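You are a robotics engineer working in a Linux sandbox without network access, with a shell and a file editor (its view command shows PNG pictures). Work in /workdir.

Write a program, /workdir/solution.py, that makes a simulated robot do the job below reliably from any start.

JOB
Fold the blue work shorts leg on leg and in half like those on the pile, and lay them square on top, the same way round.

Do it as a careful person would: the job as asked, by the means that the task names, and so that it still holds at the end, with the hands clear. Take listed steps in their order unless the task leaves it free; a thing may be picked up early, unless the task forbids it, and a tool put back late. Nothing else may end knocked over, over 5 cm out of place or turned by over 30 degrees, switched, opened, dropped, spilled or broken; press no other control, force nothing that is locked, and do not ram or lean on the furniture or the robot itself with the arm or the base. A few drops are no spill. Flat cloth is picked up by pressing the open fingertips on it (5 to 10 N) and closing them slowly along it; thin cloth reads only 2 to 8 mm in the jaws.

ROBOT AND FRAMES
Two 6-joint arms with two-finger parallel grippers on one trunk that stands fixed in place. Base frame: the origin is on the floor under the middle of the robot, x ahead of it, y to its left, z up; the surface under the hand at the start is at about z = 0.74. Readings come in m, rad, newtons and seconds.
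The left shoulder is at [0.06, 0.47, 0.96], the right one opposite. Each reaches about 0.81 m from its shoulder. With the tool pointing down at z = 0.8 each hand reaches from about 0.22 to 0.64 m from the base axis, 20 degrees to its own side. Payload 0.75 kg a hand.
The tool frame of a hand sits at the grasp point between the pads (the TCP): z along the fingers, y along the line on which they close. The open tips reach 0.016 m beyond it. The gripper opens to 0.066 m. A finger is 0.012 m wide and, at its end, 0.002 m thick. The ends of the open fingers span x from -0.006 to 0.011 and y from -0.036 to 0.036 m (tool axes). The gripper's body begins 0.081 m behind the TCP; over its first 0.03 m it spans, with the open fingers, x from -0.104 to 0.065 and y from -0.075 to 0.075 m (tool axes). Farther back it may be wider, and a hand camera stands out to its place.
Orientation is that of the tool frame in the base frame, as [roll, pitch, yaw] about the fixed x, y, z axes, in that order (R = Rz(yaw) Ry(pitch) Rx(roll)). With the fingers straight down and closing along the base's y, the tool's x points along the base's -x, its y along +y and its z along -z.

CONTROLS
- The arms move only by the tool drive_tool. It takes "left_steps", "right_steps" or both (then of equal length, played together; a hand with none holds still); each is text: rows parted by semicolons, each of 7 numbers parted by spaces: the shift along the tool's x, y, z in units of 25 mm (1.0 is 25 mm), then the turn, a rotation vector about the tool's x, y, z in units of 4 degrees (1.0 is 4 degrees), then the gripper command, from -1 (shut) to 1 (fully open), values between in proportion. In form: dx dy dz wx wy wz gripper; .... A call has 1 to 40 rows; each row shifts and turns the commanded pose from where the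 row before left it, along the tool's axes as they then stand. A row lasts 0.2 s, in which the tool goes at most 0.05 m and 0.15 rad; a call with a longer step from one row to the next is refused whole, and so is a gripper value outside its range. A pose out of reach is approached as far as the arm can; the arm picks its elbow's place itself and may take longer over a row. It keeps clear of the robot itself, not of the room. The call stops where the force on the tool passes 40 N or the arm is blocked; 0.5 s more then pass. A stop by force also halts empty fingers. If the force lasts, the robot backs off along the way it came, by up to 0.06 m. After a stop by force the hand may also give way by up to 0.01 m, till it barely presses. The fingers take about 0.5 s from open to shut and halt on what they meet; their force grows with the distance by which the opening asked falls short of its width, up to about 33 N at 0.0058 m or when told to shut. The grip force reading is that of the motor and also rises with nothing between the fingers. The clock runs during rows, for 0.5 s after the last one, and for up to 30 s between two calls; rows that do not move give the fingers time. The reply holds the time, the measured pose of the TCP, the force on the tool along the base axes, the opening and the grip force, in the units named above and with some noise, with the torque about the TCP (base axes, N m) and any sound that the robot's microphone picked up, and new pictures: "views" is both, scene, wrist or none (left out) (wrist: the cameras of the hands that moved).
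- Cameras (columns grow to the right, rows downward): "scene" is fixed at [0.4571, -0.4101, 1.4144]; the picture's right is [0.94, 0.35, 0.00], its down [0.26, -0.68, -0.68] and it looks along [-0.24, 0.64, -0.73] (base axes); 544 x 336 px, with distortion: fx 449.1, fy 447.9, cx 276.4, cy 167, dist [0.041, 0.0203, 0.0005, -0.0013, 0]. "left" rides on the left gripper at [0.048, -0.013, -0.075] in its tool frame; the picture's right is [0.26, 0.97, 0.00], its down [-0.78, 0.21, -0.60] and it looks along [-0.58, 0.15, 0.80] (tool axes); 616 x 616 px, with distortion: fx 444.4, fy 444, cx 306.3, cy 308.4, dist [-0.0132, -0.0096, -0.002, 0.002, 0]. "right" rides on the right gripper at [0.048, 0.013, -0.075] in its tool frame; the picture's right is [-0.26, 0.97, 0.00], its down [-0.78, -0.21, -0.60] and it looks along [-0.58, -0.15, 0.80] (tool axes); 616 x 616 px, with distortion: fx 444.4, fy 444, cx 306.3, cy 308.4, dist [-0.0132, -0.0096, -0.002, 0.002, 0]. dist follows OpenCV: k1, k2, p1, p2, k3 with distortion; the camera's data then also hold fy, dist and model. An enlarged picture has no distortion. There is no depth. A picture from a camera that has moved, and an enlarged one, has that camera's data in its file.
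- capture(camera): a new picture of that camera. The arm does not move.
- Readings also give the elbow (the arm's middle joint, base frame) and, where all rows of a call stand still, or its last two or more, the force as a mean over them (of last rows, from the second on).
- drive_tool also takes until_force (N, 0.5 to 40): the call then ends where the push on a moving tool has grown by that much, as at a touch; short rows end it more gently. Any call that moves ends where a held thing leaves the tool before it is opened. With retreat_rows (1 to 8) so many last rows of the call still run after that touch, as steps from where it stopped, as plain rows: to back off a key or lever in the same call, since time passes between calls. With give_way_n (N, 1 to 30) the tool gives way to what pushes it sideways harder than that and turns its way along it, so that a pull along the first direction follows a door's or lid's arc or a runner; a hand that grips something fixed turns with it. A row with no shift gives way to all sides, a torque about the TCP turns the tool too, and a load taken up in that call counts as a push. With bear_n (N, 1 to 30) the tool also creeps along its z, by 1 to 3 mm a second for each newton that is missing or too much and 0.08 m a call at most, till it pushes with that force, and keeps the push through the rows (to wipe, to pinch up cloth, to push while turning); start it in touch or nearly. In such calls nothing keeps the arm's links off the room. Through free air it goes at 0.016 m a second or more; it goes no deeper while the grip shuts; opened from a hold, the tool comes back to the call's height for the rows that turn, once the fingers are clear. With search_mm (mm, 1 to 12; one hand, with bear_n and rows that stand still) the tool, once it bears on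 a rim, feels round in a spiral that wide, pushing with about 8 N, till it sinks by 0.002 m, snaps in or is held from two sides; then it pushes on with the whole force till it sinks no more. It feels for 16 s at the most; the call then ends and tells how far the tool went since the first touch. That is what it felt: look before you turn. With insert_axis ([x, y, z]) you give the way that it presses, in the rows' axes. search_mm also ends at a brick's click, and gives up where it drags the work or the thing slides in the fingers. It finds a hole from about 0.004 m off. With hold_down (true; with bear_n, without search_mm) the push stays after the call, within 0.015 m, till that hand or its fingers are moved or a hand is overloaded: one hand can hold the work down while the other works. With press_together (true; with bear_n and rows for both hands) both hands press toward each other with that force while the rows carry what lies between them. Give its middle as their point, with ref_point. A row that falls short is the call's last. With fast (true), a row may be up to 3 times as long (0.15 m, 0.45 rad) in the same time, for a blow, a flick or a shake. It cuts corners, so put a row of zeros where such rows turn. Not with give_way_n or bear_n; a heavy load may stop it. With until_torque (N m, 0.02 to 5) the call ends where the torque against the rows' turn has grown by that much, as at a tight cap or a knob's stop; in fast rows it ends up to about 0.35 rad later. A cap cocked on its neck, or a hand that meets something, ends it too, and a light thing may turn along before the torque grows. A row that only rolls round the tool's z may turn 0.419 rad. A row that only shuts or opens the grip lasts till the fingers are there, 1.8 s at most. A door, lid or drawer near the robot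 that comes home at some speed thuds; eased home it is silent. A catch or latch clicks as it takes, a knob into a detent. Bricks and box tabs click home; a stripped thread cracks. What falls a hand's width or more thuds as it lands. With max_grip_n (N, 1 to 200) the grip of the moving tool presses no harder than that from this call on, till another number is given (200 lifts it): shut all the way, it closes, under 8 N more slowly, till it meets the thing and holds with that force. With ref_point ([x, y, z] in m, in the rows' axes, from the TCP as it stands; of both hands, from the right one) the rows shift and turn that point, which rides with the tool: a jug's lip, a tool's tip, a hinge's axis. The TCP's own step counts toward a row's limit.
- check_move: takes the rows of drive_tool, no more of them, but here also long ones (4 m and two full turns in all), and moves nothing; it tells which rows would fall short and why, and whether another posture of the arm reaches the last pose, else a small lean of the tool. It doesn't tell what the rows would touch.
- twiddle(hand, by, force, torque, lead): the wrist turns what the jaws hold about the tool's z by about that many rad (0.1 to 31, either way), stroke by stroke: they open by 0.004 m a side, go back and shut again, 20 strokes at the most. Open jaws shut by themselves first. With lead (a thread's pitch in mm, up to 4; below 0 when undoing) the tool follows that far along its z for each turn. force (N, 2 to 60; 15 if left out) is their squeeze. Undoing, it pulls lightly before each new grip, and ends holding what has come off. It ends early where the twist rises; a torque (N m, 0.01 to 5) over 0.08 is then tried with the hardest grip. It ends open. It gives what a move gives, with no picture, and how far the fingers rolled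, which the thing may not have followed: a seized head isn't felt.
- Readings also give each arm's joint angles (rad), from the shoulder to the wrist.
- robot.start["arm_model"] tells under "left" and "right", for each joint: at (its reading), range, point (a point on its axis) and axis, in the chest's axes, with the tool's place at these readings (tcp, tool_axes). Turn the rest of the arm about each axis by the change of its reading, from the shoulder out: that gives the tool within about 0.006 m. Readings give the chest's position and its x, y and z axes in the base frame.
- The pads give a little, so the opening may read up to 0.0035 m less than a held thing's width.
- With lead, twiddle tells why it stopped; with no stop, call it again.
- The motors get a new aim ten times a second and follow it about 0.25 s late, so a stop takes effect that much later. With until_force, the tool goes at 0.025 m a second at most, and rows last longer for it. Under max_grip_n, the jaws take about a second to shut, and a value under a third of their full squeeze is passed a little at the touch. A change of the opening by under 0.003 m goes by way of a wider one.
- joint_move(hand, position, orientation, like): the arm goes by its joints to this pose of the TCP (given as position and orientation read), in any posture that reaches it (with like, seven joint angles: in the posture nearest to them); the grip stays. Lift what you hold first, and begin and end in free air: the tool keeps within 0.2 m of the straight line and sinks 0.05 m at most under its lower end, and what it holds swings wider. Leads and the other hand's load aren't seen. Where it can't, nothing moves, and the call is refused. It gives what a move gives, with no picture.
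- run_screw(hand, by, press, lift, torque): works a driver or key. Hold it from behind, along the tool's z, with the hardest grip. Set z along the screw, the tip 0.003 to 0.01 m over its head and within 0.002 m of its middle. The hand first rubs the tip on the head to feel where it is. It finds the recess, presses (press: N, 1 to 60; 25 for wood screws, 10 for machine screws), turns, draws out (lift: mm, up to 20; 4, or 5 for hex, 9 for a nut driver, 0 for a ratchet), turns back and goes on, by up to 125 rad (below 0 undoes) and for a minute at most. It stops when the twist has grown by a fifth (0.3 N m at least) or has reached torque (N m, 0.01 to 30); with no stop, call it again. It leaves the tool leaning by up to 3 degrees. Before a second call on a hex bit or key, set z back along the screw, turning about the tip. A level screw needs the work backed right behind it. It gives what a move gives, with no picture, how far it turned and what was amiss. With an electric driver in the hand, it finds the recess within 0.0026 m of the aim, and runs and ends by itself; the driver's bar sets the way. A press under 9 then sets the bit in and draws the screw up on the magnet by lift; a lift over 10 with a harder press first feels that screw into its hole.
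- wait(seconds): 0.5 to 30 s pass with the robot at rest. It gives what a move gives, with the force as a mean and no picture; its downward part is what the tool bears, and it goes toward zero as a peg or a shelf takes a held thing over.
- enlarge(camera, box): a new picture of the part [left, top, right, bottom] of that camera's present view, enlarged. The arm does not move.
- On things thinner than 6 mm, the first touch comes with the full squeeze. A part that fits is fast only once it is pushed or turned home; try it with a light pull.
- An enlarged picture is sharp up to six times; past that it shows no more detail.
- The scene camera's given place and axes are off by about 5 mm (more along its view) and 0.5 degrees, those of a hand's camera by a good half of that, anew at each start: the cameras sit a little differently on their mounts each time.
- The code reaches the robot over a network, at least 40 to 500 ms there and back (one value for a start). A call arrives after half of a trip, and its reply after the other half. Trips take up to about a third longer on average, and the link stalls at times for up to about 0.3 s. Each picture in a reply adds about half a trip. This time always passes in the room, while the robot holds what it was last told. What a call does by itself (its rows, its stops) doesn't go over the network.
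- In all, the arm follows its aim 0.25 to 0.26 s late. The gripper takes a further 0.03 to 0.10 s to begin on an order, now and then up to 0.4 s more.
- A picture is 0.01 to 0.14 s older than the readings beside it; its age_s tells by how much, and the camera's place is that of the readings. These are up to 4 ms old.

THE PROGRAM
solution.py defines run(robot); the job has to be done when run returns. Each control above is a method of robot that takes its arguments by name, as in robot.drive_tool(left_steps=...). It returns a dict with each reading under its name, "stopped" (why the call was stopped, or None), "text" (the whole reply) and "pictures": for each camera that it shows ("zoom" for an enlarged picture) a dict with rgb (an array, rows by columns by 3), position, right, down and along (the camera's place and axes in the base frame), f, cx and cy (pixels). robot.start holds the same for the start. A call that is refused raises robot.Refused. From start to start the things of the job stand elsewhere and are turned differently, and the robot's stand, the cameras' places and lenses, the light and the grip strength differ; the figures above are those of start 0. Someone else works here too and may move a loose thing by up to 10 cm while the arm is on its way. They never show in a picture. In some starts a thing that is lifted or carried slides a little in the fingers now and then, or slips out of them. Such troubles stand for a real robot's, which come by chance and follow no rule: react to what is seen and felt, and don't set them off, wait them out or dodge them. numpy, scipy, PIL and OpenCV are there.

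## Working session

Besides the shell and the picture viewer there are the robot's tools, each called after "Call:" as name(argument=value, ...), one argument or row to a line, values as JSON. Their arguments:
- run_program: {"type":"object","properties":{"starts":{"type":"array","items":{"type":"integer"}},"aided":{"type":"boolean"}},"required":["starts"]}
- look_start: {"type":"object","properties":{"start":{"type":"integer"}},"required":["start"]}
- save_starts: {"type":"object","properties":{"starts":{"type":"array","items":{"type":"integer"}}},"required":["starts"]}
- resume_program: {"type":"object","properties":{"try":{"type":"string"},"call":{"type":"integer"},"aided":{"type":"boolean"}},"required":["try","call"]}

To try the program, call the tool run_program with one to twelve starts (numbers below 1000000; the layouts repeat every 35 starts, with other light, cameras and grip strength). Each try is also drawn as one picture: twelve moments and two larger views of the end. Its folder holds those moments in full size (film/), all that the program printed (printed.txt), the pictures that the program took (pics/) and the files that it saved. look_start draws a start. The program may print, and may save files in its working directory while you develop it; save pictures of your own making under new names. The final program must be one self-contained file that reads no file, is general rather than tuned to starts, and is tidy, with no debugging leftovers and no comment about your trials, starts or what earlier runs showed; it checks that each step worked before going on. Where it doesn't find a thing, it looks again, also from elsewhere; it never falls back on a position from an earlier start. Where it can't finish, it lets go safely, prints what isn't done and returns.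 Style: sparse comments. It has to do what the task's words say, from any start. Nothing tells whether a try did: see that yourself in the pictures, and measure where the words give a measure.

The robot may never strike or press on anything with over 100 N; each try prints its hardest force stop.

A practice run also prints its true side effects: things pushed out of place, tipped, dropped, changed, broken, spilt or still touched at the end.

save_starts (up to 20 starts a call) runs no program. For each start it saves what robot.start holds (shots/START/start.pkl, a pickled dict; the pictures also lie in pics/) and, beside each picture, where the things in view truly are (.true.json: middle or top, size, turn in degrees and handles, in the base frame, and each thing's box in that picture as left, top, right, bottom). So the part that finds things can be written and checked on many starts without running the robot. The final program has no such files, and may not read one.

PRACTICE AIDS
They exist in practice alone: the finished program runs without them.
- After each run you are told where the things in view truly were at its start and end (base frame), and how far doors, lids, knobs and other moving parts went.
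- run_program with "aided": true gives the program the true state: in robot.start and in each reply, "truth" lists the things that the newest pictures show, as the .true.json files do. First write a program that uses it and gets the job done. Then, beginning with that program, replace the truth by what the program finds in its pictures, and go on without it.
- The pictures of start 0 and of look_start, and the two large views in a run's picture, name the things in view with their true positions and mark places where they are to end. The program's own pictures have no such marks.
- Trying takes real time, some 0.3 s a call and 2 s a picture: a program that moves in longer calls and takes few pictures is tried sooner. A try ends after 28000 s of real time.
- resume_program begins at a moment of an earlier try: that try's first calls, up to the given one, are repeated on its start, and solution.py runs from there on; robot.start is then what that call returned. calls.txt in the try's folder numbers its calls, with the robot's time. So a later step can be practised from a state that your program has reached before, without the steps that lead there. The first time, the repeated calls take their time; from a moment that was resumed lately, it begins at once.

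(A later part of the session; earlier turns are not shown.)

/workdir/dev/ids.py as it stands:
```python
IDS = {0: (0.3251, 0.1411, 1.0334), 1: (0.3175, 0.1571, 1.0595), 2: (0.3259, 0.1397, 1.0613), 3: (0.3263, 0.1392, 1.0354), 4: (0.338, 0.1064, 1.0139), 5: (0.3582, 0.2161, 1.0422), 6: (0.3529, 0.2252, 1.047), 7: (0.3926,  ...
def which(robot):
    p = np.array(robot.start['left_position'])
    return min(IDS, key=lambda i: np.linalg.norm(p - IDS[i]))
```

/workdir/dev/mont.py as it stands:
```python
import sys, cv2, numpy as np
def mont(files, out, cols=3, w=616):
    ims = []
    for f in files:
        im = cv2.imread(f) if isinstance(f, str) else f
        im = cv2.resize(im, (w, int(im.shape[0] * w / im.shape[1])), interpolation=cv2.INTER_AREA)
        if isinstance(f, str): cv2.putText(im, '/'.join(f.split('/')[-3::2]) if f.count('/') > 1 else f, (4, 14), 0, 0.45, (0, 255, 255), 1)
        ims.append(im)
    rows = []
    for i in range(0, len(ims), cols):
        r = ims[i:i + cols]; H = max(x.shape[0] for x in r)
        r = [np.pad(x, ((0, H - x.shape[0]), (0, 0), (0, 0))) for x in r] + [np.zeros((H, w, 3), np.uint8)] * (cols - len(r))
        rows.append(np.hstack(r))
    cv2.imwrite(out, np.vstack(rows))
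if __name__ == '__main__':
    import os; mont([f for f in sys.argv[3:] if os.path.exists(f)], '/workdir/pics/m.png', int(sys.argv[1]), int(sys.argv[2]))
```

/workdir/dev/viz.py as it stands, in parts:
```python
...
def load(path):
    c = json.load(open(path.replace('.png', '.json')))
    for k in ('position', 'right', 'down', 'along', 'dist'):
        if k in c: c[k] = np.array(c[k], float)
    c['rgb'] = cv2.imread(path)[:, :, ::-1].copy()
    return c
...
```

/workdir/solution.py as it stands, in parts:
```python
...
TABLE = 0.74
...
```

```bash
cd /workdir; ls runs/002_start1/pics runs/004_start11/pics | head -60; python3 - <<'E'
import json,glob
for s in range(35):
    T=[]
    for f in glob.glob(f'shots/{s}/pics/*.true.json'):
        for t in json.load(open(f))['things']:
            if 'yaw' in t: T.append((tuple(t['centre']),t['yaw']))
    if T: print(s,set(T))
E
```

```text
runs/002_start1/pics:
000_left.json
000_left.png
000_right.json
000_right.png
000_scene.json
000_scene.png

runs/004_start11/pics:
000_left.json
000_left.png
000_right.json
000_right.png
000_scene.json
000_scene.png
004_left.json
004_left.png
004_right.json
004_right.png
004_scene.json
004_scene.png
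009_right.json
009_right.png
009_scene.json
009_scene.png
010_right.json
010_right.png
010_scene.json
010_scene.png
011_right.json
011_right.png
011_scene.json
011_scene.png
012_right.json
012_right.png
012_scene.json
012_scene.png
013_right.json
013_right.png
013_scene.json
013_scene.png
014_right.json
014_right.png
014_scene.json
014_scene.png
015_right.json
015_right.png
015_scene.json
015_scene.png
1 {((0.412, -0.525, 0.748), -103.0), ((0.427, -0.535, 0.764), -100.0)}
5 {((0.387, -0.465, 0.764), -92.0), ((0.367, -0.464, 0.748), -94.0)}
7 {((0.411, -0.459, 0.748), -91.0), ((0.431, -0.457, 0.764), -88.0)}
8 {((0.398, -0.564, 0.764), -84.0)}
11 {((0.33, -0.558, 0.748), -90.0), ((0.35, -0.556, 0.764), -87.0)}
13 {((0.397, -0.579, 0.764), -99.0)}
15 {((0.406, -0.578, 0.748), -86.0), ((0.425, -0.578, 0.764), -84.0)}
16 {((0.448, -0.563, 0.764), -105.0), ((0.436, -0.549, 0.748), -107.0)}
17 {((0.41, -0.533, 0.748), -100.0), ((0.427, -0.542, 0.764), -97.0)}
20 {((0.333, -0.454, 0.748), -95.0), ((0.353, -0.455, 0.764), -92.0)}
24 {((0.441, -0.443, 0.764), -107.0), ((0.432, -0.428, 0.748), -110.0)}
31 {((0.473, -0.468, 0.748), -97.0), ((0.493, -0.474, 0.764), -95.0)}
32 {((0.433, -0.54, 0.764), -99.0), ((0.417, -0.53, 0.748), -101.0)}
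34 {((0.357, -0.57, 0.748), -99.0), ((0.375, -0.577, 0.764), -96.0)}
```

```bash
cd /workdir; python3 - <<'E'
import sys; sys.path.insert(0,'dev')
from viz import *
a=load('shots/20/pics/000_scene.png'); b=load('shots/5/pics/000_scene.png'); c=load('shots/24/pics/000_scene.png');d=load('shots/31/pics/000_scene.png')
mont(['shots/%d/pics/000_scene.png'%s for s in (1,5,7,11,20,24,31,32,34)],'pics/m.png',3,544)
E
ls runs/005_start11/pics runs/006_start20/pics runs/007_start20/pics | grep png | tr '\n' ' '
```

```text
000_left.png 000_right.png 000_scene.png 001_left.png 001_right.png 001_scene.png 006_right.png 006_scene.png 007_right.png 007_scene.png 008_right.png 008_scene.png 009_left.png 009_right.png 009_scene.png 010_left.png 010_right.png 010_scene.png 011_left.png 011_right.png 011_scene.png 012_left.png 012_right.png 012_scene.png 000_left.png 000_right.png 000_scene.png 005_left.png 005_right.png 005_scene.png 006_left.png 006_right.png 006_scene.png 008_left.png 008_right.png 008_scene.png 000_left.png 000_right.png 000_scene.png 004_left.png 004_right.png 004_scene.png 006_left.png 006_right.png 006_scene.png 007_left.png 007_right.png 007_scene.png 008_left.png 008_right.png 008_scene.png 009_left.png 009_right.png 009_scene.png 014_left.png 014_right.png 014_scene.png 
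```

View /workdir/pics/m.png

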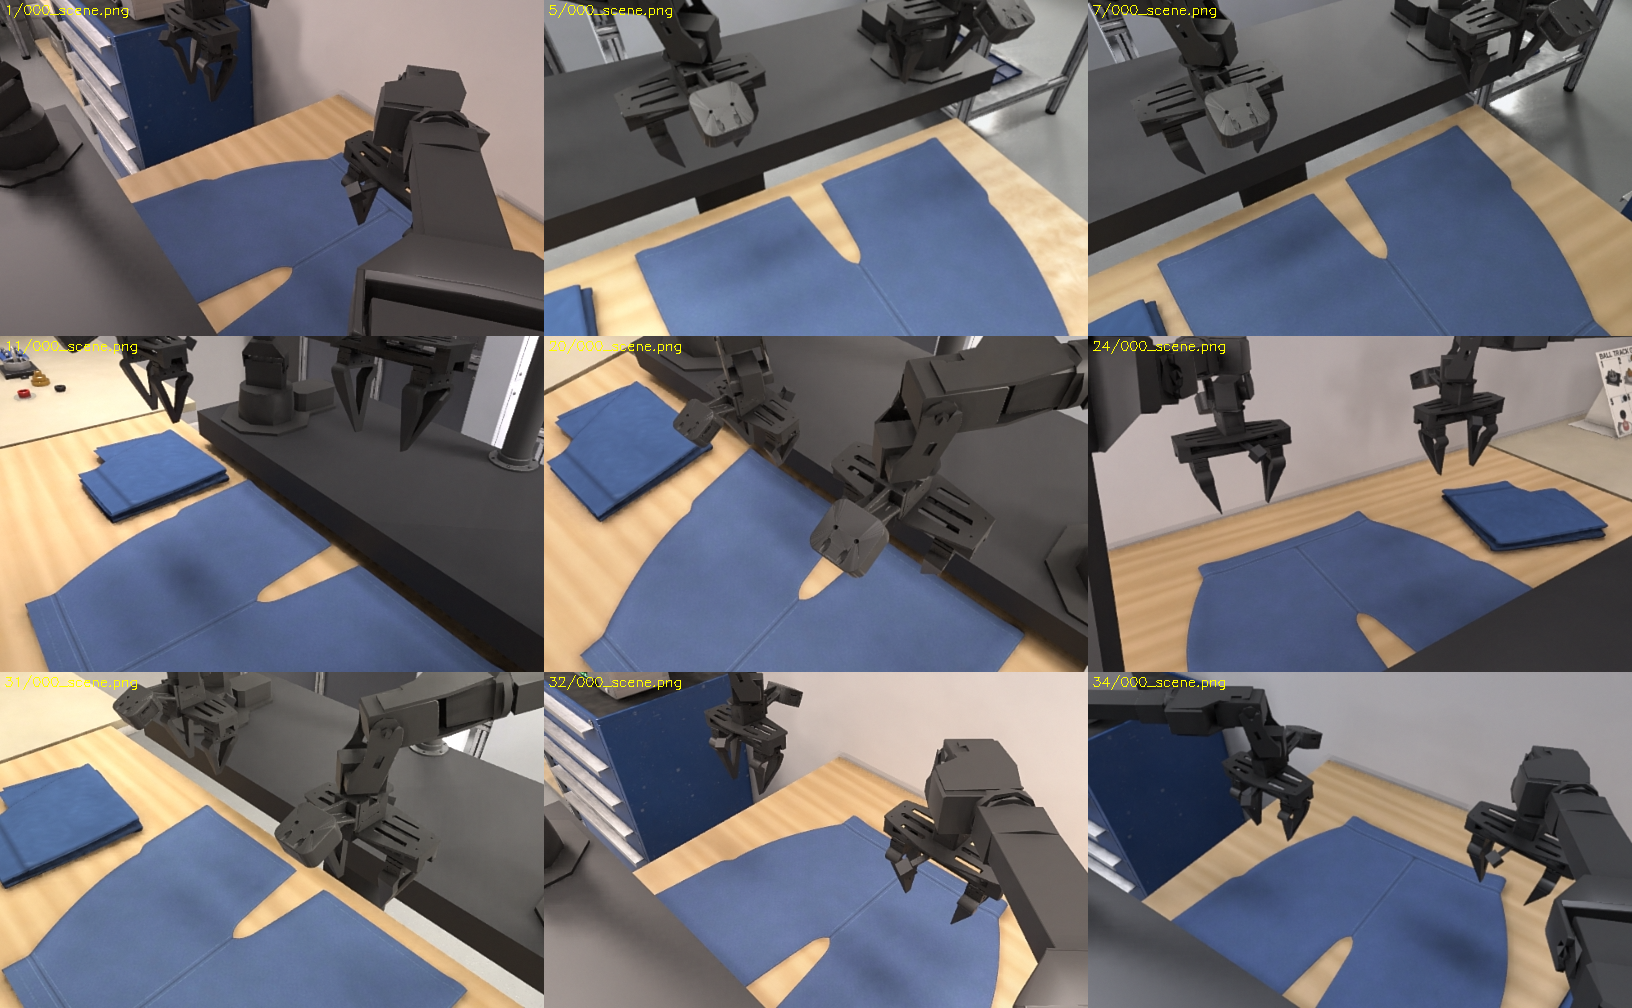

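```bash
cd /workdir; cat > dev/base2.py <<'E'
import time, pickle
import numpy as np, cv2
from scipy.spatial.transform import Rotation as Rot
np.set_printoptions(precision=3, suppress=True, linewidth=170)
SH = {'left': np.array([0.06, 0.47, 0.96]), 'right': np.array([0.06, -0.47, 0.96])}
DOWN = np.diag([-1.0, 1.0, -1.0]); TABLE = 0.74
LOG = open('log.txt', 'w')
def say(*a): print(*a, file=LOG, flush=True)
def Rz(a): return Rot.from_euler('z', a).as_matrix()
def R2(a): return np.array([[np.cos(a), -np.sin(a)], [np.sin(a), np.cos(a)]])
def unit(a): return np.array([np.cos(a), np.sin(a)])
def swing(t, toward): return Rot.from_rotvec(np.array([np.sin(toward), -np.cos(toward), 0.0]) * t).as_matrix()
def ori(yaw=0.0, tilt=0.0, toward=None): return swing(tilt, yaw if toward is None else toward) @ Rz(yaw) @ DOWN
def heading(h, p): return np.arctan2(p[1] - SH[h][1], p[0] - SH[h][0])
def tcp(tip, R): return np.asarray(tip, float) - 0.016 * R[:, 2]
def margin(h, tip, R):
    w = np.asarray(tip) - 0.216 * R[:, 2] - SH[h]
    r, z = np.hypot(w[0], w[1]), w[2]
    d = np.hypot(r, z); a, c = 0.3059, 0.3
    if d >= a + c: return -(d - a - c) * 10 - 0.3
    up = np.arctan2(r, z) - np.arccos(np.clip((a * a + d * d - c * c) / (2 * a * d), -1, 1))
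    bend = np.pi - np.arccos(np.clip((a * a + c * c - d * d) / (2 * a * c), -1, 1))
    fa = up + bend
    f = np.array([w[0] / r * np.sin(fa), w[1] / r * np.sin(fa), np.cos(fa)])
    wb = np.arccos(np.clip(f @ R[:, 2], -1, 1))
    dn = np.array([w[0] / r * np.cos(fa), w[1] / r * np.cos(fa), -np.sin(fa)])
    return min(dn @ R[:, 2] - 0.1, 1.2217 - (up - 0.1974), bend - 0.2, 2.199 - wb, 3.1 - 0.1974 - bend, up - 0.1974 + 1.8)
def lean(h, tip, R, need=0.08, toward=None, most=1.4):
    hd = heading(h, tip) if toward is None else toward; best = None
    for t in sorted(np.arange(-0.7, most, 0.02), key=abs):
        Q = swing(t, hd) @ R; m = margin(h, tip, Q)
        if best is None or m > best[0]: best = (m, Q)
        if m >= need: break
    if best[0] < 0.02: say('UNREACHABLE', h, np.array(tip), best[0])
    return best[1]
def pinch_ori(h, xy, yaw, tilt=0.0):
    """closing axis level"""
    return lean(h, [xy[0], xy[1], TABLE - 0.02], ori(yaw, tilt), 0.1, yaw, 0.82 - tilt)
class B:
    def __init__(s, robot):
        s.r = robot; s.last = dict(robot.start); s.log = []; s.C = None
        s.cmd = {h: s.pose(h) for h in SH}
        s.grip = {h: (1.0 if s.last[h + '_width'] > 0.05 else -1.0) for h in SH}
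        s.note(robot.start, 'start')
    def pose(s, h):
        R = Rot.from_euler('xyz', s.last[h + '_orientation']).as_matrix()
        return np.array(s.last[h + '_position']) + 0.016 * R[:, 2], R
    def note(s, rep, tag):
        s.last.update(rep); s.log.append((tag, {k: v for k, v in rep.items() if k != 'pictures'}, dict(s.cmd)))
        for t in rep.get('truth') or []:
            if 'corners' in t: s.C = np.array(t['corners']); say('   truth', t['centre'], t['corners'], t['top_z'])
    def play(s, paths, grips=None, tag='', **kw):
        n = len(next(iter(paths.values())))
        for i in range(0, n, 40):
            a = {}
            for h, P in paths.items():
                G = grips[h] if grips and h in grips else [s.grip[h]] * n; rows = []
                for (p, R), g in zip(P[i:i + 40], G[i:i + 40]):
                    p0, R0 = s.cmd[h]
                    rows.append(' '.join(f'{v:.4f}' for v in (*(R0.T @ (tcp(p, R) - tcp(p0, R0)) / 0.025), *(np.degrees(Rot.from_matrix(R0.T @ R).as_rotvec()) / 4), g)))
                    s.cmd[h] = (np.array(p, float), R); s.grip[h] = g
                a[h + '_steps'] = '; '.join(rows)
            k = dict(kw)
            if i + 40 < n: k.pop('views', None)
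            rep = s.r.drive_tool(**a, **k); s.note(rep, tag)
            odd = [l for l in rep['text'].split('\n') if any(w in l for w in ('reach', 'stop', 'sound', 'left the'))]
            for l in odd: say('   !!', l)
            for h in paths:
                p, R = s.pose(h)
                say(f"#{len(s.log)-1} [{s.last['time_s']:.1f}] {tag} {h} p={p} e={((p-s.cmd[h][0])*1000).round()} re={np.degrees(Rot.from_matrix(R@s.cmd[h][1].T).as_rotvec()).round(1)} F={s.last[h+'_force']} w={s.last[h+'_width']} g={s.last[h+'_grip_force']}")
            s.cut = bool(rep['stopped'] or any('reach' in l for l in odd))
            if s.cut:
                for h in paths: s.cmd[h] = s.pose(h)
                break
        return rep
    def go(s, ways, step=0.035, turn=0.13, grips=None, hold=0, tag='go', **kw):
        for attempt in range(2):
            paths = {h: [] for h in ways}; cur = {h: s.cmd[h] for h in ways}
            for k in range(len(next(iter(ways.values())))):
                n = 1
                for h in ways:
                    p, R = ways[h][k]
                    n = max(n, int(np.ceil(np.linalg.norm(np.array(p) - cur[h][0]) / step - 1e-6)), int(np.ceil(Rot.from_matrix(cur[h][1].T @ R).magnitude() / turn)))
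                for h in ways:
                    p, R = ways[h][k]; p = np.array(p, float); p0, R0 = cur[h]; w = Rot.from_matrix(R0.T @ R).as_rotvec()
                    for t in np.arange(1, n + 1) / n:
                        Q = R0 @ Rot.from_rotvec(w * t).as_matrix(); q = p0 + (p - p0) * t
                        if margin(h, q, Q) < 0.01: say('   LOW MARGIN', h, q, margin(h, q, Q))
                        paths[h].append((q, Q))
                    cur[h] = (p, R)
            for h in ways: paths[h] += [paths[h][-1]] * hold
            n = len(paths[h])
            rep = s.play(paths, {h: [g] * n for h, g in grips.items()} if grips else None, tag=tag, **kw)
            if not s.cut or 'force' in str(rep['stopped']): break
            near = int(np.argmin([sum(np.linalg.norm(np.array(ways[h][k][0]) - s.cmd[h][0]) for h in ways) for k in range(len(ways[h]))]))
            ways = {h: ways[h][min(near + 1, len(ways[h]) - 1):] for h in ways}
        return rep
    def pinch(s, spots, force=12, z=TABLE, **kw):
        """spots: hand -> (xy of the held point, R, side); side: way toward the cloth's body or None"""
        sh = {}
        for h, (xy, R, side) in spots.items():
            y = R[:, 1] * [1, 1, 0]; sh[h] = np.zeros(3) if side is None else 0.031 * np.sign(y[:2] @ side) * y
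        at = lambda h, dz: (np.array([*spots[h][0], z + dz]) - sh[h], spots[h][1])
        for attempt in range(3):
            s.go({h: [at(h, 0.08), at(h, 0.012), at(h, -0.002)] for h in spots}, grips={h: 1 for h in spots}, step=0.045, tag='hover')
            for again in range(3):
                g0 = {h: min(1.0, s.last[h + '_width'] / 0.033 - 1) for h in spots}; g0 = {h: 1.0 if g > 0.9 else g for h, g in g0.items()}
                n = max(2, int(round(4 * (max(g0.values()) + 1)))); T = [0, 0] + list(np.arange(1, n + 1) / n) + [1]
                P = {h: [(s.cmd[h][0] + sh[h] * t * (g0[h] + 1) / 2 + [0, 0, 1e-4 * i], s.cmd[h][1]) for i, t in enumerate(T)] for h in spots}
                s.play(P, {h: [g0[h] - (g0[h] + 1) * t for t in T] for h in spots}, tag='pinch', bear_n=force)
                if not s.cut: break
            s.go({h: [(s.cmd[h][0] + [0, 0, 0.04], s.cmd[h][1])] for h in spots}, step=0.025, tag='up', **kw)
            for h in spots:
                p, R = s.cmd[h]; d = (s.pose(h)[0][2] + 0.008 - p[2]) / R[2, 2]
                s.cmd[h] = (p + d * R[:, 2], R); say('   crept', h, round(d, 4))
            spots = {h: v for h, v in spots.items() if s.last[h + '_width'] < 0.001}
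            if not spots: return True
            say('EMPTY', list(spots))
        return False
    def release(s, hands, opening=0.5, rise=0.08, **kw):
        s.play({h: [s.cmd[h]] * 3 for h in hands}, {h: [(opening - 1) / 2, opening, opening] for h in hands}, tag='open')
        s.go({h: [(s.cmd[h][0] + [0, 0, rise], s.cmd[h][1])] for h in hands}, tag='away', **kw)
def run(robot):
    b = B(robot); t0 = time.time()
    try: exp(b, which(robot))
    finally:
        print('real', round(time.time() - t0), 'sim', b.last['time_s']); pickle.dump(b.log, open('log.pkl', 'wb'))
E
cat > dev/e6.py <<'E'
PILE = {1: (0.427, -0.535, -100), 5: (0.387, -0.465, -92), 7: (0.431, -0.457, -88), 11: (0.35, -0.556, -87), 17: (0.427, -0.542, -97), 20: (0.353, -0.455, -92), 24: (0.441, -0.443, -107), 31: (0.493, -0.474, -95), 32: (0.433, -0.54, -99), 34: (0.375, -0.577, -96)}
PLAN = {11: (-1, 'far', 0, 'c'), 20: (-1, 'far', 0, 'B'), 24: (1, 'far', 0, 'a'), 31: (-1, 'far', 0, 'm'), 1: (-1, 'near', 0.40, 'c'), 5: (1, 'near', 0.33, 'B'), 17: (-1, 'near', 0, 'c'), 7: (1, 'far', 0, 'a'), 34: (-1, 'far', 0, 'd'), 32: (-1, 'near', 0.33, 'm')}
def look(b):
    b.go({'left': [([0.36, 0.2, 1.08], ori(-0.6, -0.2))], 'right': [([0.36, -0.2, 1.08], ori(0.6, -0.2))]}, grips={'left': 1, 'right': 1}, step=0.047, views='both', tag='look')
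def turn(b, sg, c0, c1):
    loc = {'left': np.array([-0.15, 0.2]), 'right': np.array([0.16, -0.13])} if sg < 0 else {'left': np.array([0.16, 0.13]), 'right': np.array([-0.15, -0.2])}
    far = 'right' if sg < 0 else 'left'; near = 'left' if sg < 0 else 'right'
    y0 = {far: heading(far, c0 + loc[far]) * 0.8, near: -sg * 0.75}
    def at(t, z):
        a = sg * t * np.pi / 2; c = c0 * (1 - t) + c1 * t + np.array([0.03, 0.04 * (sg > 0)]) * np.sin(np.pi * t); o = {}
        for h in SH:
            p = np.array([*(c + R2(a) @ loc[h]), z]); o[h] = (p, lean(h, [p[0], p[1], 0.73], ori(y0[h] + a, 0), 0.1))
        return o
    g = at(0, 0.9); b.go({h: [g[h]] for h in SH}, step=0.047)
    b.pinch({h: (g[h][0][:2], pinch_ori(h, g[h][0], y0[h]), -loc[h]) for h in SH}, views='scene')
    for ts in ((0, 0.125, 0.25, 0.375, 0.5), (0.625, 0.75, 0.875, 1)):
        b.go({h: [at(t, 0.765)[h] for t in ts] for h in SH}, step=0.03, views='scene', tag='turn')
    b.go({h: [at(1, 0.745)[h]] for h in SH})
    b.release(SH); look(b)
def flat_pose(C, sg):
    P = C[:, :2]; o = np.argsort(P[:, 1] * sg); hem, waist = P[o[:2]].mean(0), P[o[2:]].mean(0); u = waist - hem
    return (hem + waist) / 2, np.arctan2(u[1], u[0])
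def fold(b, sg, side, back):
    c, a = flat_pose(b.C, sg); say('FLAT', c, np.degrees(a)); u = unit(a); f = -sg * unit(a + np.pi / 2)
    wh, hh = ('left', 'right') if sg > 0 else ('right', 'left')
    s = 1 if side == 'far' else -1
    U = {wh: 0.165, hh: -0.165}; L = {wh: 0.175, hh: 0.26 if side == 'far' else 0.28}; yaw = np.arctan2(f[1], f[0])
    p0 = {h: c + U[h] * u + s * L[h] * f for h in SH}
    R0 = {h: pinch_ori(h, p0[h], yaw + (0.15 * heading(h, p0[h]) if s > 0 else 0), -0.25 * (p0[h][0] < 0.23)) for h in SH}
    b.go({h: [([*p0[h], 0.9], R0[h])] for h in SH}, step=0.047)
    b.pinch({h: (p0[h], R0[h], -U[h] * u) for h in SH}, views='both')
    def at(q, z, c=c):
        o = {}
        for h in SH:
            p = np.array([*(c + U[h] * u + s * q * L[h] * f), 0.755 + z * L[h]])
            o[h] = (p, lean(h, p, ori(yaw, -0.25 * np.clip((0.3 - p[0]) / 0.1, 0, 1) * np.clip((0.95 - p[2]) / 0.1, 0, 1)), 0.1))
        return o
    W = lambda pts: {h: [p[h] for p in pts] for h in SH}
    if back:
        c2 = c + f * (back - c[0])
        b.go(W([at(0.85, 0.3), at(0.55, 0.7), at(0.5, 0.75, (c + c2) / 2), at(0.45, 0.8, c2)]), step=0.03, views='both', tag='pull')
        b.go(W([at(0.2, 0.7, c2), at(-0.3, 0.55, c2)]), step=0.03, views='both', tag='fold')
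    else:
        c2 = c; b.go(W([at(0.85, 0.2), at(0.6, 0.4), at(0.3, 0.6), at(0, 0.6), at(-0.3, 0.55)]), step=0.03, views='both', tag='fold')
    b.go(W([at(-0.6, 0.38, c2), at(-0.85, 0.2, c2), at(-1, 0.08, c2), at(-1, 0, c2)]), step=0.03, views='both', tag='fold')
    b.release(SH); look(b)
    return c2, a, -s * f
def stage2(b, me, sg, how, c, a, out):
    P = b.C[:, :2]; o = np.argsort(P[:, 1] * sg); w = P[o[2:]]; w = w[np.argsort(w @ out)]; u = unit(a)
    seam0 = w[0]; c = seam0 - 0.24 * u; say('STRIP', c, w)
    px, py, pa = PILE[me]; pa = np.radians(pa + 90); pc = np.array([px, py]); pu, pl = unit(pa), unit(pa + np.pi / 2); top = 0.772
    d = np.arctan2(pl[1], pl[0]) - np.arctan2(-out[1], -out[0]); d = (d + np.pi) % (2 * np.pi) - np.pi
    yaw = np.arctan2(out[1], out[0]); yaw = (yaw + np.pi / 2) % np.pi - np.pi / 2
    V = dict(step=0.03, views='both')
    def pose(h, xy, z, yw, tilt=0.0): p = np.array([*xy, z]); return p, lean(h, p, ori(yw, tilt, 0), 0.1)
    def watch(): b.go({'left': [([0.5, -0.02, 1.0], ori(-1.45, 0.45))]}, step=0.047, tag='watch')
    def lay(lat, yw, H):
        at = lambda q, z, t=0.0: pose('right', pc + q * pu + (0.158 - lat) * pl, z, yw, t)
        b.go({'right': [at(0.12, top + H + 0.04)]}, step=0.03, turn=0.1, hold=3, tag='carry'); watch()
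        b.go({'right': [at(0.11, top + H - 0.02), at(0.0, top + 0.11)], 'left': [b.cmd['left']] * 2}, tag='lay', **V)
        b.go({'right': [at(-0.08, top + 0.045, -0.2), at(-0.11, top + 0.02, -0.3)], 'left': [b.cmd['left']] * 2}, tag='lay', **V)
        b.release(['right'])
    if how == 'c':
        p = c + 0.165 * u + 0.1 * out; R = pinch_ori('right', p, yaw)
        b.go({'right': [([*p, 0.9], R)], 'left': [([0.45, 0.3, 1.02], ori(-1.45, 0.1))]}, step=0.047); b.pinch({'right': (p, R, -u)}, views='both')
        b.go({'right': [pose('right', p - 0.03 * u, 0.95, yaw)], 'left': [b.cmd['left']]}, tag='lift', **V)
        b.go({'right': [pose('right', p - 0.05 * u, 1.1, yaw), pose('right', p - 0.05 * u, 1.22, yaw)], 'left': [b.cmd['left']] * 2}, tag='lift', **V)
        at = lambda q, z, t=0.0: pose('right', pc + q * pu + 0.058 * pl, z, yaw + d, t)
        b.go({'right': [at(0.12, 1.23)]}, step=0.03, turn=0.1, hold=3, tag='carry'); watch()
        b.go({'right': [at(0.1, top + 0.39), at(-0.02, top + 0.28), at(-0.14, top + 0.175)], 'left': [b.cmd['left']] * 3}, tag='lay', **V)
        b.go({'right': [at(-0.08, top + 0.12), at(0.0, top + 0.07), at(0.05, top + 0.025)], 'left': [b.cmd['left']] * 3}, tag='lay', **V)
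        b.release(['right'])
    if how == 'm':
        p = c - 0.01 * u + 0.135 * out; R = pinch_ori('right', p, yaw)
        b.go({'right': [([*p, 0.9], R)], 'left': [([0.45, 0.3, 1.02], ori(-1.45, 0.1))]}, step=0.047); b.pinch({'right': (p, R, None)}, views='both')
        b.go({'right': [pose('right', p, 0.88, yaw)], 'left': [b.cmd['left']]}, tag='lift', **V)
        b.go({'right': [pose('right', p, 1.03, yaw)], 'left': [b.cmd['left']]}, tag='lift', **V)
        lay(0.135, yaw + d, 0.22)
    if how == 'a':
        p = c + 0.165 * u + 0.1 * out; R = pinch_ori('left', p, yaw)
        b.go({'left': [([*p, 0.9], R)], 'right': [([0.4, -0.4, 1.02], ori(1.45, 0.1))]}, step=0.047); b.pinch({'left': (p, R, -u)}, views='both')
        sh = u * 0.1
        at = lambda q, z: pose('left', c + sh + q * u + 0.1 * out, z, yaw)
        b.go({'left': [at(0.165, 0.765), at(0.12, 0.8), at(0.04, 0.86), at(-0.04, 0.86)], 'right': [b.cmd['right']] * 4}, tag='half', **V)
        b.go({'left': [at(-0.12, 0.81), at(-0.175, 0.775), at(-0.175, 0.76)], 'right': [b.cmd['right']] * 3}, tag='half', **V)
        b.release(['left']); look(b)
        P = b.C[:, :2]; w = P[np.argsort(P @ u)[2:]]; p = w.mean(0) - 0.075 * u; R = pinch_ori('right', p, yaw + 0.3)
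        b.go({'right': [([*p, 0.9], R)], 'left': [([0.45, 0.38, 1.02], ori(-1.45, 0.1))]}, step=0.047); b.pinch({'right': (p, R, -u)}, views='both')
        b.go({'right': [pose('right', p - 0.06 * u, 0.88, yaw + 0.3)], 'left': [b.cmd['left']]}, tag='lift', **V)
        b.go({'right': [pose('right', p - 0.15 * u, 1.0, yaw + 0.3)], 'left': [b.cmd['left']]}, tag='lift', **V)
        lay(0.14, yaw + 0.3 + d, 0.18)
    if how in 'Bd':
        lat = {'left': 0.03, 'right': 0.24}; p = {h: c - 0.01 * u + lat[h] * out for h in SH}
        R = {h: pinch_ori(h, p[h], yaw + 0.2 * heading(h, p[h]), -0.2 * (p[h][0] < 0.25)) for h in SH}
        b.go({h: [([*p[h], 0.9], R[h])] for h in SH}, step=0.047); b.pinch({h: (p[h], R[h], None) for h in SH}, views='both')
        m = c - 0.01 * u + 0.135 * out
        def at(m, dd, z, t=0.0): return {h: pose(h, m + R2(dd) @ out * (lat[h] - 0.135), z, yaw + dd * (0.5 if h == 'left' else 1), t) for h in SH}
        W = lambda pts: {h: [q[h] for q in pts] for h in SH}
        b.go(W([at(m, 0, 0.88)]), tag='lift', **V); b.go(W([at(m, 0, 1.0)]), tag='lift', **V)
        e = np.array([0.25, -0.05]) if how == 'd' else np.array([0.25, -0.33]); s0 = e + [0.22, 0.1 * (how == 'B')]
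        b.go(W([at(m + (s0 - m) * t, d * t, 1.02) for t in (0.25, 0.5, 0.75, 1)]), tag='carry', hold=2, **V)
        z = 0.74 if how == 'd' else top
        b.go(W([at(s0, d, z + 0.2), at((s0 + e) / 2, d, z + 0.1), at(e + (s0 - e) * 0.15, d, z + 0.04), at(e, d, z + 0.02)]), tag='lay', **V)
        if how == 'B':
            b.release(['left']); g = pc - 0.11 * pu + (0.158 - 0.24) * pl
            b.go({'right': [pose('right', g, top + 0.02, yaw + d, -0.2)], 'left': [b.cmd['left']]}, tag='drag', **V); b.release(['right'])
        else:
            b.release(SH); look(b); b.go({'left': [([0.45, 0.38, 1.02], ori(-1.45, 0.1))]}, step=0.047)
            P = b.C[:, :2]; w = P[np.argsort(P[:, 0])[:2]]; p = w.mean(0) + [0.075, 0]; R = pinch_ori('right', p, 1.57)
            b.go({'right': [([*p, 0.9], R)]}, step=0.047); b.pinch({'right': (p, R, np.array([1.0, 0]))}, views='both')
            b.go({'right': [pose('right', p + [0.06, 0], 0.88, 1.57)], 'left': [b.cmd['left']]}, tag='lift', **V)
            b.go({'right': [pose('right', p + [0.13, 0], 1.0, 1.57)], 'left': [b.cmd['left']]}, tag='lift', **V)
            lay(0.14, 1.57 + pa, 0.18)
    b.go({'right': [([0.36, py, 1.1], lean('right', [0.36, py, 1.1], ori(0, -0.35)))], 'left': [([0.45, 0.0, 1.05], ori(-1.45, 0.35))]}, grips={'right': 1, 'left': 1}, step=0.047, views='both', tag='end')
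def exp(b, me):
    sg, side, back, how = PLAN[me]
    c0 = np.array([(b.C[0][0] + b.C[1][0]) / 2, (b.C[0][1] + b.C[3][1]) / 2])
    c1 = np.array([0.46 if side == 'far' else c0[0] + 0.06, 0.04 if sg < 0 else max(-0.04, PILE[me][1] + 0.44)])
    turn(b, sg, c0, c1)
    c, a, out = fold(b, sg, side, back)
    stage2(b, me, sg, how, c, a, out)
E
cat > dev/fake.py <<'E'
"""kinematic dry run: python3 dev/fake.py START"""
import sys, pickle, os, numpy as np, importlib.util
from scipy.spatial.transform import Rotation as Rot
os.makedirs('/tmp/fk', exist_ok=True); os.chdir('/tmp/fk')
spec = importlib.util.spec_from_file_location('s', '/workdir/solution.py'); S = importlib.util.module_from_spec(spec); spec.loader.exec_module(S)
class Rb:
    class Refused(Exception): pass
    def __init__(s, n):
        import json, glob
        s.start = pickle.load(open(f'/workdir/shots/{n}/start.pkl', 'rb')); s.st = dict(s.start)
        s.start['truth'] = json.load(open(f'/workdir/shots/{n}/pics/000_right.true.json'))['things']
    def drive_tool(s, **k):
        n = 0
        for h in ('left', 'right'):
            if h + '_steps' not in k: continue
            p = np.array(s.st[h + '_position']); R = Rot.from_euler('xyz', s.st[h + '_orientation']).as_matrix()
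            rows = np.array([[float(v) for v in r.split()] for r in k[h + '_steps'].split(';')]); n = len(rows)
            assert n <= 40
            for r in rows:
                assert np.linalg.norm(r[:3]) * 0.025 <= 0.0501 and np.radians(4 * np.linalg.norm(r[3:6])) <= 0.1501 and abs(r[6]) <= 1, r
                p = p + R @ r[:3] * 0.025; R = R @ Rot.from_rotvec(np.radians(4 * r[3:6])).as_matrix()
            s.st[h + '_position'] = list(p); s.st[h + '_orientation'] = list(Rot.from_matrix(R).as_euler('xyz')); s.st[h + '_width'] = max(0.005, (r[6] + 1) * 0.033)
        s.st['time_s'] += 0.2 * n + 0.8; s.st['text'] = ''; s.st.pop('truth', None)
        return dict(s.st)
if __name__ == '__main__':
    r = Rb(int(sys.argv[1]))
    if hasattr(S, 'turn'):
        t0, f0 = S.turn, S.fold
        def turn(b, sg, c0, c1):
            t0(b, sg, c0, c1); b.C = np.array([[*(c1 + S.R2(sg * np.pi / 2) @ q), 0.74] for q in ([-.24, -.317], [.24, -.197], [.24, .197], [-.24, .317])])
        def fold(b, *a):
            c, an, out = f0(b, *a); u = S.unit(an); b.C = np.array([[*(c + i * u + j * out), 0.74] for i, j in ([-.24, .03], [-.24, .317], [.24, .197], [.24, 0])]); return c, an, out
        S.turn, S.fold = turn, fold
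    S.run(r); os.system("grep -E 'UNREACH|LOW' log.txt | head -12")
E
cat dev/base2.py dev/ids.py dev/e6.py > solution.py; for s in 11 20 24 31 1 5 17 7 34 32; do echo == $s; python3 dev/fake.py $s; done
```

```text
== 11
UNREACHABLE left [0.72  0.205 0.72 ] 0.016592564200107462
   LOW MARGIN left [0.493 0.026 1.003] -0.3017652610523744
   LOW MARGIN left [ 0.5  -0.02  1.  ] -0.5350464264340136
   LOW MARGIN left [ 0.5  -0.02  1.  ] -0.5350464264340136
   LOW MARGIN left [ 0.5  -0.02  1.  ] -0.5350464264340136
   LOW MARGIN left [ 0.5  -0.02  1.  ] -0.5350464264340136
   LOW MARGIN left [ 0.5  -0.02  1.  ] -0.5350464264340136
   LOW MARGIN left [ 0.5  -0.02  1.  ] -0.5350464264340136
   LOW MARGIN left [ 0.5  -0.02  1.  ] -0.5350464264340136
   LOW MARGIN left [ 0.5  -0.02  1.  ] -0.5350464264340136
   LOW MARGIN left [ 0.5  -0.02  1.  ] -0.5350464264340136
   LOW MARGIN left [ 0.5  -0.02  1.  ] -0.5350464264340136
real 0 sim 74.80000000000003
== 20
UNREACHABLE left [0.72  0.205 0.72 ] 0.016592564200107462
   LOW MARGIN left [ 0.406 -0.05   1.01 ] -0.07291381789102164
   LOW MARGIN left [ 0.417 -0.038  1.02 ] -0.3353005768168213
   LOW MARGIN left [ 0.428 -0.025  1.03 ] -0.3821884200354628
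   LOW MARGIN left [ 0.439 -0.013  1.04 ] -0.42778489856872354
   LOW MARGIN left [0.45 0.   1.05] -0.4715903392979978
real 0 sim 73.00000000000001
== 24
UNREACHABLE right [ 0.72  -0.168  0.72 ] -0.08018894399603016
UNREACHABLE right [0.362 0.162 0.72 ] -0.3664172471877755
   LOW MARGIN right [0.362 0.162 0.9  ] -0.36785301145939225
   LOW MARGIN right [0.357 0.177 0.86 ] -0.45340138099720567
   LOW MARGIN right [0.352 0.192 0.82 ] -0.5669453058972094
   LOW MARGIN right [0.352 0.192 0.786] -0.5704439881014698
   LOW MARGIN right [0.352 0.192 0.752] -0.5921682692103767
   LOW MARGIN right [0.352 0.192 0.738] -0.6063727436821451
   LOW MARGIN right [0.362 0.162 0.759] -0.3216782447399377
   LOW MARGIN right [0.362 0.162 0.779] -0.3083389976932657
   LOW MARGIN left [0.494 0.024 1.002] -0.16832914961143547
   LOW MARGIN left [ 0.5  -0.02  1.  ] -0.5350464264340136
real 0 sim 91.60000000000001
== 31
UNREACHABLE left [0.72  0.205 0.72 ] 0.016592564200107462
   LOW MARGIN left [0.493 0.026 1.003] -0.3017652610523744
   LOW MARGIN left [ 0.5  -0.02  1.  ] -0.5350464264340136
   LOW MARGIN left [ 0.5  -0.02  1.  ] -0.5350464264340136
   LOW MARGIN left [ 0.5  -0.02  1.  ] -0.5350464264340136
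   LOW MARGIN left [ 0.5  -0.02  1.  ] -0.5350464264340136
   LOW MARGIN left [ 0.5  -0.02  1.  ] -0.5350464264340136
   LOW MARGIN left [ 0.5  -0.02  1.  ] -0.5350464264340136
   LOW MARGIN left [ 0.5  -0.02  1.  ] -0.5350464264340136
   LOW MARGIN left [ 0.5  -0.02  1.  ] -0.5350464264340136
   LOW MARGIN left [ 0.5  -0.02  1.  ] -0.5350464264340136
   LOW MARGIN left [ 0.5  -0.02  1.  ] -0.5350464264340136
real 0 sim 71.60000000000001
== 1
   LOW MARGIN left [0.493 0.026 1.003] -0.3017652610523755
   LOW MARGIN left [ 0.5  -0.02  1.  ] -0.5350464264340136
   LOW MARGIN left [ 0.5  -0.02  1.  ] -0.5350464264340136
   LOW MARGIN left [ 0.5  -0.02  1.  ] -0.5350464264340136
   LOW MARGIN left [ 0.5  -0.02  1.  ] -0.5350464264340136
   LOW MARGIN left [ 0.5  -0.02  1.  ] -0.5350464264340136
   LOW MARGIN left [ 0.5  -0.02  1.  ] -0.5350464264340136
   LOW MARGIN left [ 0.5  -0.02  1.  ] -0.5350464264340136
   LOW MARGIN left [ 0.5  -0.02  1.  ] -0.5350464264340136
   LOW MARGIN left [ 0.5  -0.02  1.  ] -0.5350464264340136
   LOW MARGIN left [ 0.5  -0.02  1.  ] -0.5350464264340136
   LOW MARGIN left [ 0.5  -0.02  1.  ] -0.5350464264340136
real 0 sim 76.2
== 5
UNREACHABLE right [ 0.73  -0.175  0.73 ] 0.01974659111883259
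UNREACHABLE right [ 0.73  -0.175  0.73 ] 0.01974659111883259
UNREACHABLE right [ 0.73  -0.175  0.73 ] 0.01974659111883259
UNREACHABLE right [ 0.73  -0.175  0.73 ] 0.01974659111883259
   LOW MARGIN left [ 0.42  -0.035  1.023] -0.301071630098487
   LOW MARGIN left [ 0.435 -0.017  1.036] -0.382442633968004
   LOW MARGIN left [0.45 0.   1.05] -0.4715903392979978
real 0 sim 75.00000000000001
== 17
UNREACHABLE left [0.76  0.205 0.755] 0.01814724458389834
   LOW MARGIN left [0.493 0.026 1.003] -0.3017652610523744
   LOW MARGIN left [ 0.5  -0.02  1.  ] -0.5350464264340136
   LOW MARGIN left [ 0.5  -0.02  1.  ] -0.5350464264340136
   LOW MARGIN left [ 0.5  -0.02  1.  ] -0.5350464264340136
   LOW MARGIN left [ 0.5  -0.02  1.  ] -0.5350464264340136
   LOW MARGIN left [ 0.5  -0.02  1.  ] -0.5350464264340136
   LOW MARGIN left [ 0.5  -0.02  1.  ] -0.5350464264340136
   LOW MARGIN left [ 0.5  -0.02  1.  ] -0.5350464264340136
   LOW MARGIN left [ 0.5  -0.02  1.  ] -0.5350464264340136
   LOW MARGIN left [ 0.5  -0.02  1.  ] -0.5350464264340136
   LOW MARGIN left [ 0.5  -0.02  1.  ] -0.5350464264340136
real 0 sim 75.0
== 7
UNREACHABLE right [ 0.72  -0.182  0.72 ] -0.03787645204266665
UNREACHABLE right [0.362 0.148 0.72 ] -0.15378544058670207
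   LOW MARGIN right [0.357 0.163 0.86 ] -0.3180620216173932
   LOW MARGIN right [0.352 0.178 0.82 ] -0.43073943761313765
   LOW MARGIN right [0.352 0.178 0.786] -0.4343150647173019
   LOW MARGIN right [0.352 0.178 0.752] -0.4565151577455881
   LOW MARGIN right [0.352 0.178 0.738] -0.471028929174567
   LOW MARGIN right [0.362 0.148 0.759] -0.04506967677256135
   LOW MARGIN right [0.362 0.148 0.779] -0.00021104368545010743
   LOW MARGIN left [0.494 0.024 1.002] -0.16832914961143547
   LOW MARGIN left [ 0.5  -0.02  1.  ] -0.5350464264340136
   LOW MARGIN left [ 0.5  -0.02  1.  ] -0.5350464264340136
real 0 sim 91.2
== 34
UNREACHABLE left [0.72  0.205 0.72 ] 0.016592564200107462
   LOW MARGIN left [0.494 0.024 1.002] -0.16832914961143547
   LOW MARGIN left [ 0.5  -0.02  1.  ] -0.5350464264340136
   LOW MARGIN left [ 0.5  -0.02  1.  ] -0.5350464264340136
   LOW MARGIN left [ 0.5  -0.02  1.  ] -0.5350464264340136
   LOW MARGIN left [ 0.5  -0.02  1.  ] -0.5350464264340136
   LOW MARGIN left [ 0.5  -0.02  1.  ] -0.5350464264340136
   LOW MARGIN left [ 0.5  -0.02  1.  ] -0.5350464264340136
   LOW MARGIN left [ 0.5  -0.02  1.  ] -0.5350464264340136
   LOW MARGIN left [ 0.5  -0.02  1.  ] -0.5350464264340136
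   LOW MARGIN left [ 0.5  -0.02  1.  ] -0.5350464264340136
   LOW MARGIN left [ 0.5  -0.02  1.  ] -0.5350464264340136
real 0 sim 99.00000000000001
== 32
UNREACHABLE right [0.465 0.05  0.72 ] -0.037676469463695295
   LOW MARGIN right [0.465 0.05  0.738] 0.007400915197867786
   LOW MARGIN left [0.493 0.026 1.003] -0.3017652610523744
   LOW MARGIN left [ 0.5  -0.02  1.  ] -0.5350464264340136
   LOW MARGIN left [ 0.5  -0.02  1.  ] -0.5350464264340136
   LOW MARGIN left [ 0.5  -0.02  1.  ] -0.5350464264340136
   LOW MARGIN left [ 0.5  -0.02  1.  ] -0.5350464264340136
   LOW MARGIN left [ 0.5  -0.02  1.  ] -0.5350464264340136
   LOW MARGIN left [ 0.5  -0.02  1.  ] -0.5350464264340136
   LOW MARGIN left [ 0.5  -0.02  1.  ] -0.5350464264340136
   LOW MARGIN left [ 0.5  -0.02  1.  ] -0.5350464264340136
   LOW MARGIN left [ 0.5  -0.02  1.  ] -0.5350464264340136
real 0 sim 74.0
```

```bash
cd /workdir; python3 - <<'E'
s=open('dev/e6.py').read()
s=s.replace("def watch(): b.go({'left': [([0.5, -0.02, 1.0], ori(-1.45, 0.45))]}","def watch(): b.go({'left': [([0.45, 0.0, 0.98], lean('left', [0.45, 0.0, 0.98], ori(-1.45, 0.45)))]}")
s=s.replace("'left': [([0.45, 0.0, 1.05], ori(-1.45, 0.35))]","'left': [([0.42, 0.05, 1.03], lean('left', [0.42, 0.05, 1.03], ori(-1.45, 0.35)))]")
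s=s.replace("0.15 * heading(h, p0[h])","0.8 * heading(h, p0[h])").replace("sh = u * 0.1","sh = u * 0.03")
s=s.replace("c1 = np.array([0.46 if side == 'far' else c0[0] + 0.06, 0.04 if sg < 0 else max(-0.04, PILE[me][1] + 0.44)])","c1 = np.array([0.45 if side == 'far' else c0[0] + 0.05, (-0.02 if back else 0.05) if sg < 0 else max(-0.04, PILE[me][1] + 0.42)])")
open('dev/e6.py','w').write(s)
E
cat dev/base2.py dev/ids.py dev/e6.py > solution.py; for s in 11 20 24 31 1 5 17 7 34 32; do echo == $s; python3 dev/fake.py $s | head -5; done
```

```text
== 11
real 0 sim 74.80000000000003
== 20
real 0 sim 73.20000000000002
== 24
UNREACHABLE right [0.352 0.142 0.72 ] -0.08314643398271238
   LOW MARGIN right [0.342 0.172 0.82 ] -0.34965479379518966
   LOW MARGIN right [0.342 0.172 0.786] -0.3532778548645707
   LOW MARGIN right [0.342 0.172 0.752] -0.37577120684860715
   LOW MARGIN right [0.342 0.172 0.738] -0.39047555020471275
== 31
real 0 sim 71.60000000000002
== 1
real 0 sim 75.8
== 5
real 0 sim 74.00000000000001
== 17
real 0 sim 74.8
== 7
UNREACHABLE right [0.352 0.128 0.72 ] -0.003124408196722328
   LOW MARGIN right [0.342 0.158 0.786] -0.026848723645864103
   LOW MARGIN right [0.342 0.158 0.752] -0.1081148440116988
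   LOW MARGIN right [0.342 0.158 0.738] -0.15002770464118043
real 0 sim 91.60000000000001
== 34
real 0 sim 99.00000000000001
== 32
real 0 sim 73.0
Exception ignored on flushing sys.stdout:
BrokenPipeError: [Errno 32] Broken pipe
```

Call:
run_program(
  starts=[11,20,24,31,1,5,17,7,34,32],
  aided=true,
)

```text
start 11: the program ran to its end; ended at 121 s after 61 calls; force stops 0; side effects: none; picture: runs/009_start11/film.png
truly, at the start (base frame, m): blue work shorts middle [0.418, -0.06, 0.743]; folded work shorts middle [0.35, -0.556, 0.764], turned -87.0 degrees; folded work shorts middle [0.33, -0.558, 0.748], turned -90.0 degrees
truly, at the end (base frame, m): blue work shorts middle [0.455, 0.022, 0.748]; folded work shorts middle [0.35, -0.556, 0.764], turned -87.0 degrees; folded work shorts middle [0.33, -0.558, 0.748], turned -90.0 degrees
real 433 sim 120.2

start 20: the program ran to its end; ended at 132 s after 59 calls; force stops 0; side effects: none; picture: runs/009_start20/film.png
truly, at the start (base frame, m): blue work shorts middle [0.418, 0.09, 0.743]; folded work shorts middle [0.353, -0.455, 0.764], turned -92.0 degrees; folded work shorts middle [0.333, -0.454, 0.748], turned -95.0 degrees
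truly, at the end (base frame, m): blue work shorts middle [0.457, 0.026, 0.747]; folded work shorts middle [0.353, -0.455, 0.764], turned -92.0 degrees; folded work shorts middle [0.333, -0.454, 0.748], turned -95.0 degrees
real 702 sim 131.8

start 24: the program ran to its end; ended at 137 s after 78 calls; force stops 0; side effects: none; picture: runs/009_start24/film.png
truly, at the start (base frame, m): blue work shorts middle [0.418, 0.09, 0.743]; folded work shorts middle [0.441, -0.443, 0.764], turned -107.0 degrees; folded work shorts middle [0.432, -0.428, 0.748], turned -110.0 degrees
truly, at the end (base frame, m): blue work shorts middle [0.465, -0.011, 0.755]; folded work shorts middle [0.441, -0.443, 0.764], turned -107.0 degrees; folded work shorts middle [0.432, -0.428, 0.748], turned -110.0 degrees
real 633 sim 136.9

start 31: the program ran to its end; ended at 98 s after 57 calls; force stops 0; side effects: none; picture: runs/009_start31/film.png
truly, at the start (base frame, m): blue work shorts middle [0.468, 0.04, 0.743]; folded work shorts middle [0.493, -0.474, 0.764], turned -95.0 degrees; folded work shorts middle [0.473, -0.468, 0.748], turned -97.0 degrees
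truly, at the end (base frame, m): blue work shorts middle [0.349, 0.059, 0.751]; folded work shorts middle [0.493, -0.474, 0.764], turned -95.0 degrees; folded work shorts middle [0.473, -0.468, 0.748], turned -97.0 degrees
real 630 sim 98.2

start 1: the program ran to its end; ended at 125 s after 57 calls; force stops 3, the hardest at 53 N; side effects: none; picture: runs/009_start1/film.png
truly, at the start (base frame, m): blue work shorts middle [0.418, -0.01, 0.743]; folded work shorts middle [0.427, -0.535, 0.764], turned -100.0 degrees; folded work shorts middle [0.412, -0.525, 0.748], turned -103.0 degrees
truly, at the end (base frame, m): blue work shorts middle [0.491, -0.033, 0.748]; folded work shorts middle [0.427, -0.535, 0.764], turned -100.0 degrees; folded work shorts middle [0.412, -0.525, 0.748], turned -103.0 degrees
real 827 sim 124.5

start 5: the program ran to its end; ended at 116 s after 62 calls; force stops 1, the hardest at 40 N; side effects: none; picture: runs/009_start5/film.png
truly, at the start (base frame, m): blue work shorts middle [0.468, 0.09, 0.743]; folded work shorts middle [0.387, -0.465, 0.764], turned -92.0 degrees; folded work shorts middle [0.367, -0.464, 0.748], turned -94.0 degrees
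truly, at the end (base frame, m): blue work shorts middle [0.524, -0.009, 0.748]; folded work shorts middle [0.366, -0.476, 0.764], turned -83.0 degrees; folded work shorts middle [0.355, -0.473, 0.748], turned -89.0 degrees
real 556 sim 116.1

start 17: the program ran to its end; ended at 90 s after 45 calls; force stops 9, the hardest at 51 N; side effects: none; picture: runs/009_start17/film.png
truly, at the start (base frame, m): blue work shorts middle [0.418, -0.01, 0.743]; folded work shorts middle [0.427, -0.542, 0.764], turned -97.0 degrees; folded work shorts middle [0.41, -0.533, 0.748], turned -100.0 degrees
truly, at the end (base frame, m): blue work shorts middle [0.504, -0.405, 0.774]; folded work shorts middle [0.427, -0.542, 0.764], turned -97.0 degrees; folded work shorts middle [0.41, -0.533, 0.748], turned -100.0 degrees
real 961 sim 89.7

start 7: the program ran to its end; ended at 145 s after 91 calls; force stops 0; side effects: none; picture: runs/009_start7/film.png
truly, at the start (base frame, m): blue work shorts middle [0.468, 0.04, 0.743]; folded work shorts middle [0.431, -0.457, 0.764], turned -88.0 degrees; folded work shorts middle [0.411, -0.459, 0.748], turned -91.0 degrees
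truly, at the end (base frame, m): blue work shorts middle [0.481, -0.004, 0.754]; folded work shorts middle [0.431, -0.457, 0.764], turned -88.0 degrees; folded work shorts middle [0.411, -0.459, 0.748], turned -91.0 degrees
real 732 sim 145.1

start 34: the program ran to its end; ended at 164 s after 78 calls; force stops 0; side effects: none; picture: runs/009_start34/film.png
truly, at the start (base frame, m): blue work shorts middle [0.418, -0.06, 0.743]; folded work shorts middle [0.375, -0.577, 0.764], turned -96.0 degrees; folded work shorts middle [0.357, -0.57, 0.748], turned -99.0 degrees
truly, at the end (base frame, m): blue work shorts middle [0.472, -0.377, 0.767]; folded work shorts middle [0.375, -0.577, 0.764], turned -96.0 degrees; folded work shorts middle [0.357, -0.57, 0.748], turned -99.0 degrees
real 746 sim 163.2

start 32: the program ran to its end; ended at 94 s after 39 calls; force stops 0; side effects: none; picture: runs/009_start32/film.png
truly, at the start (base frame, m): blue work shorts middle [0.418, -0.01, 0.743]; folded work shorts middle [0.433, -0.54, 0.764], turned -99.0 degrees; folded work shorts middle [0.417, -0.53, 0.748], turned -101.0 degrees
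truly, at the end (base frame, m): blue work shorts middle [0.478, -0.468, 0.791]; folded work shorts middle [0.433, -0.54, 0.764], turned -99.0 degrees; folded work shorts middle [0.417, -0.53, 0.748], turned -101.0 degrees
real 871 sim 93.1
```

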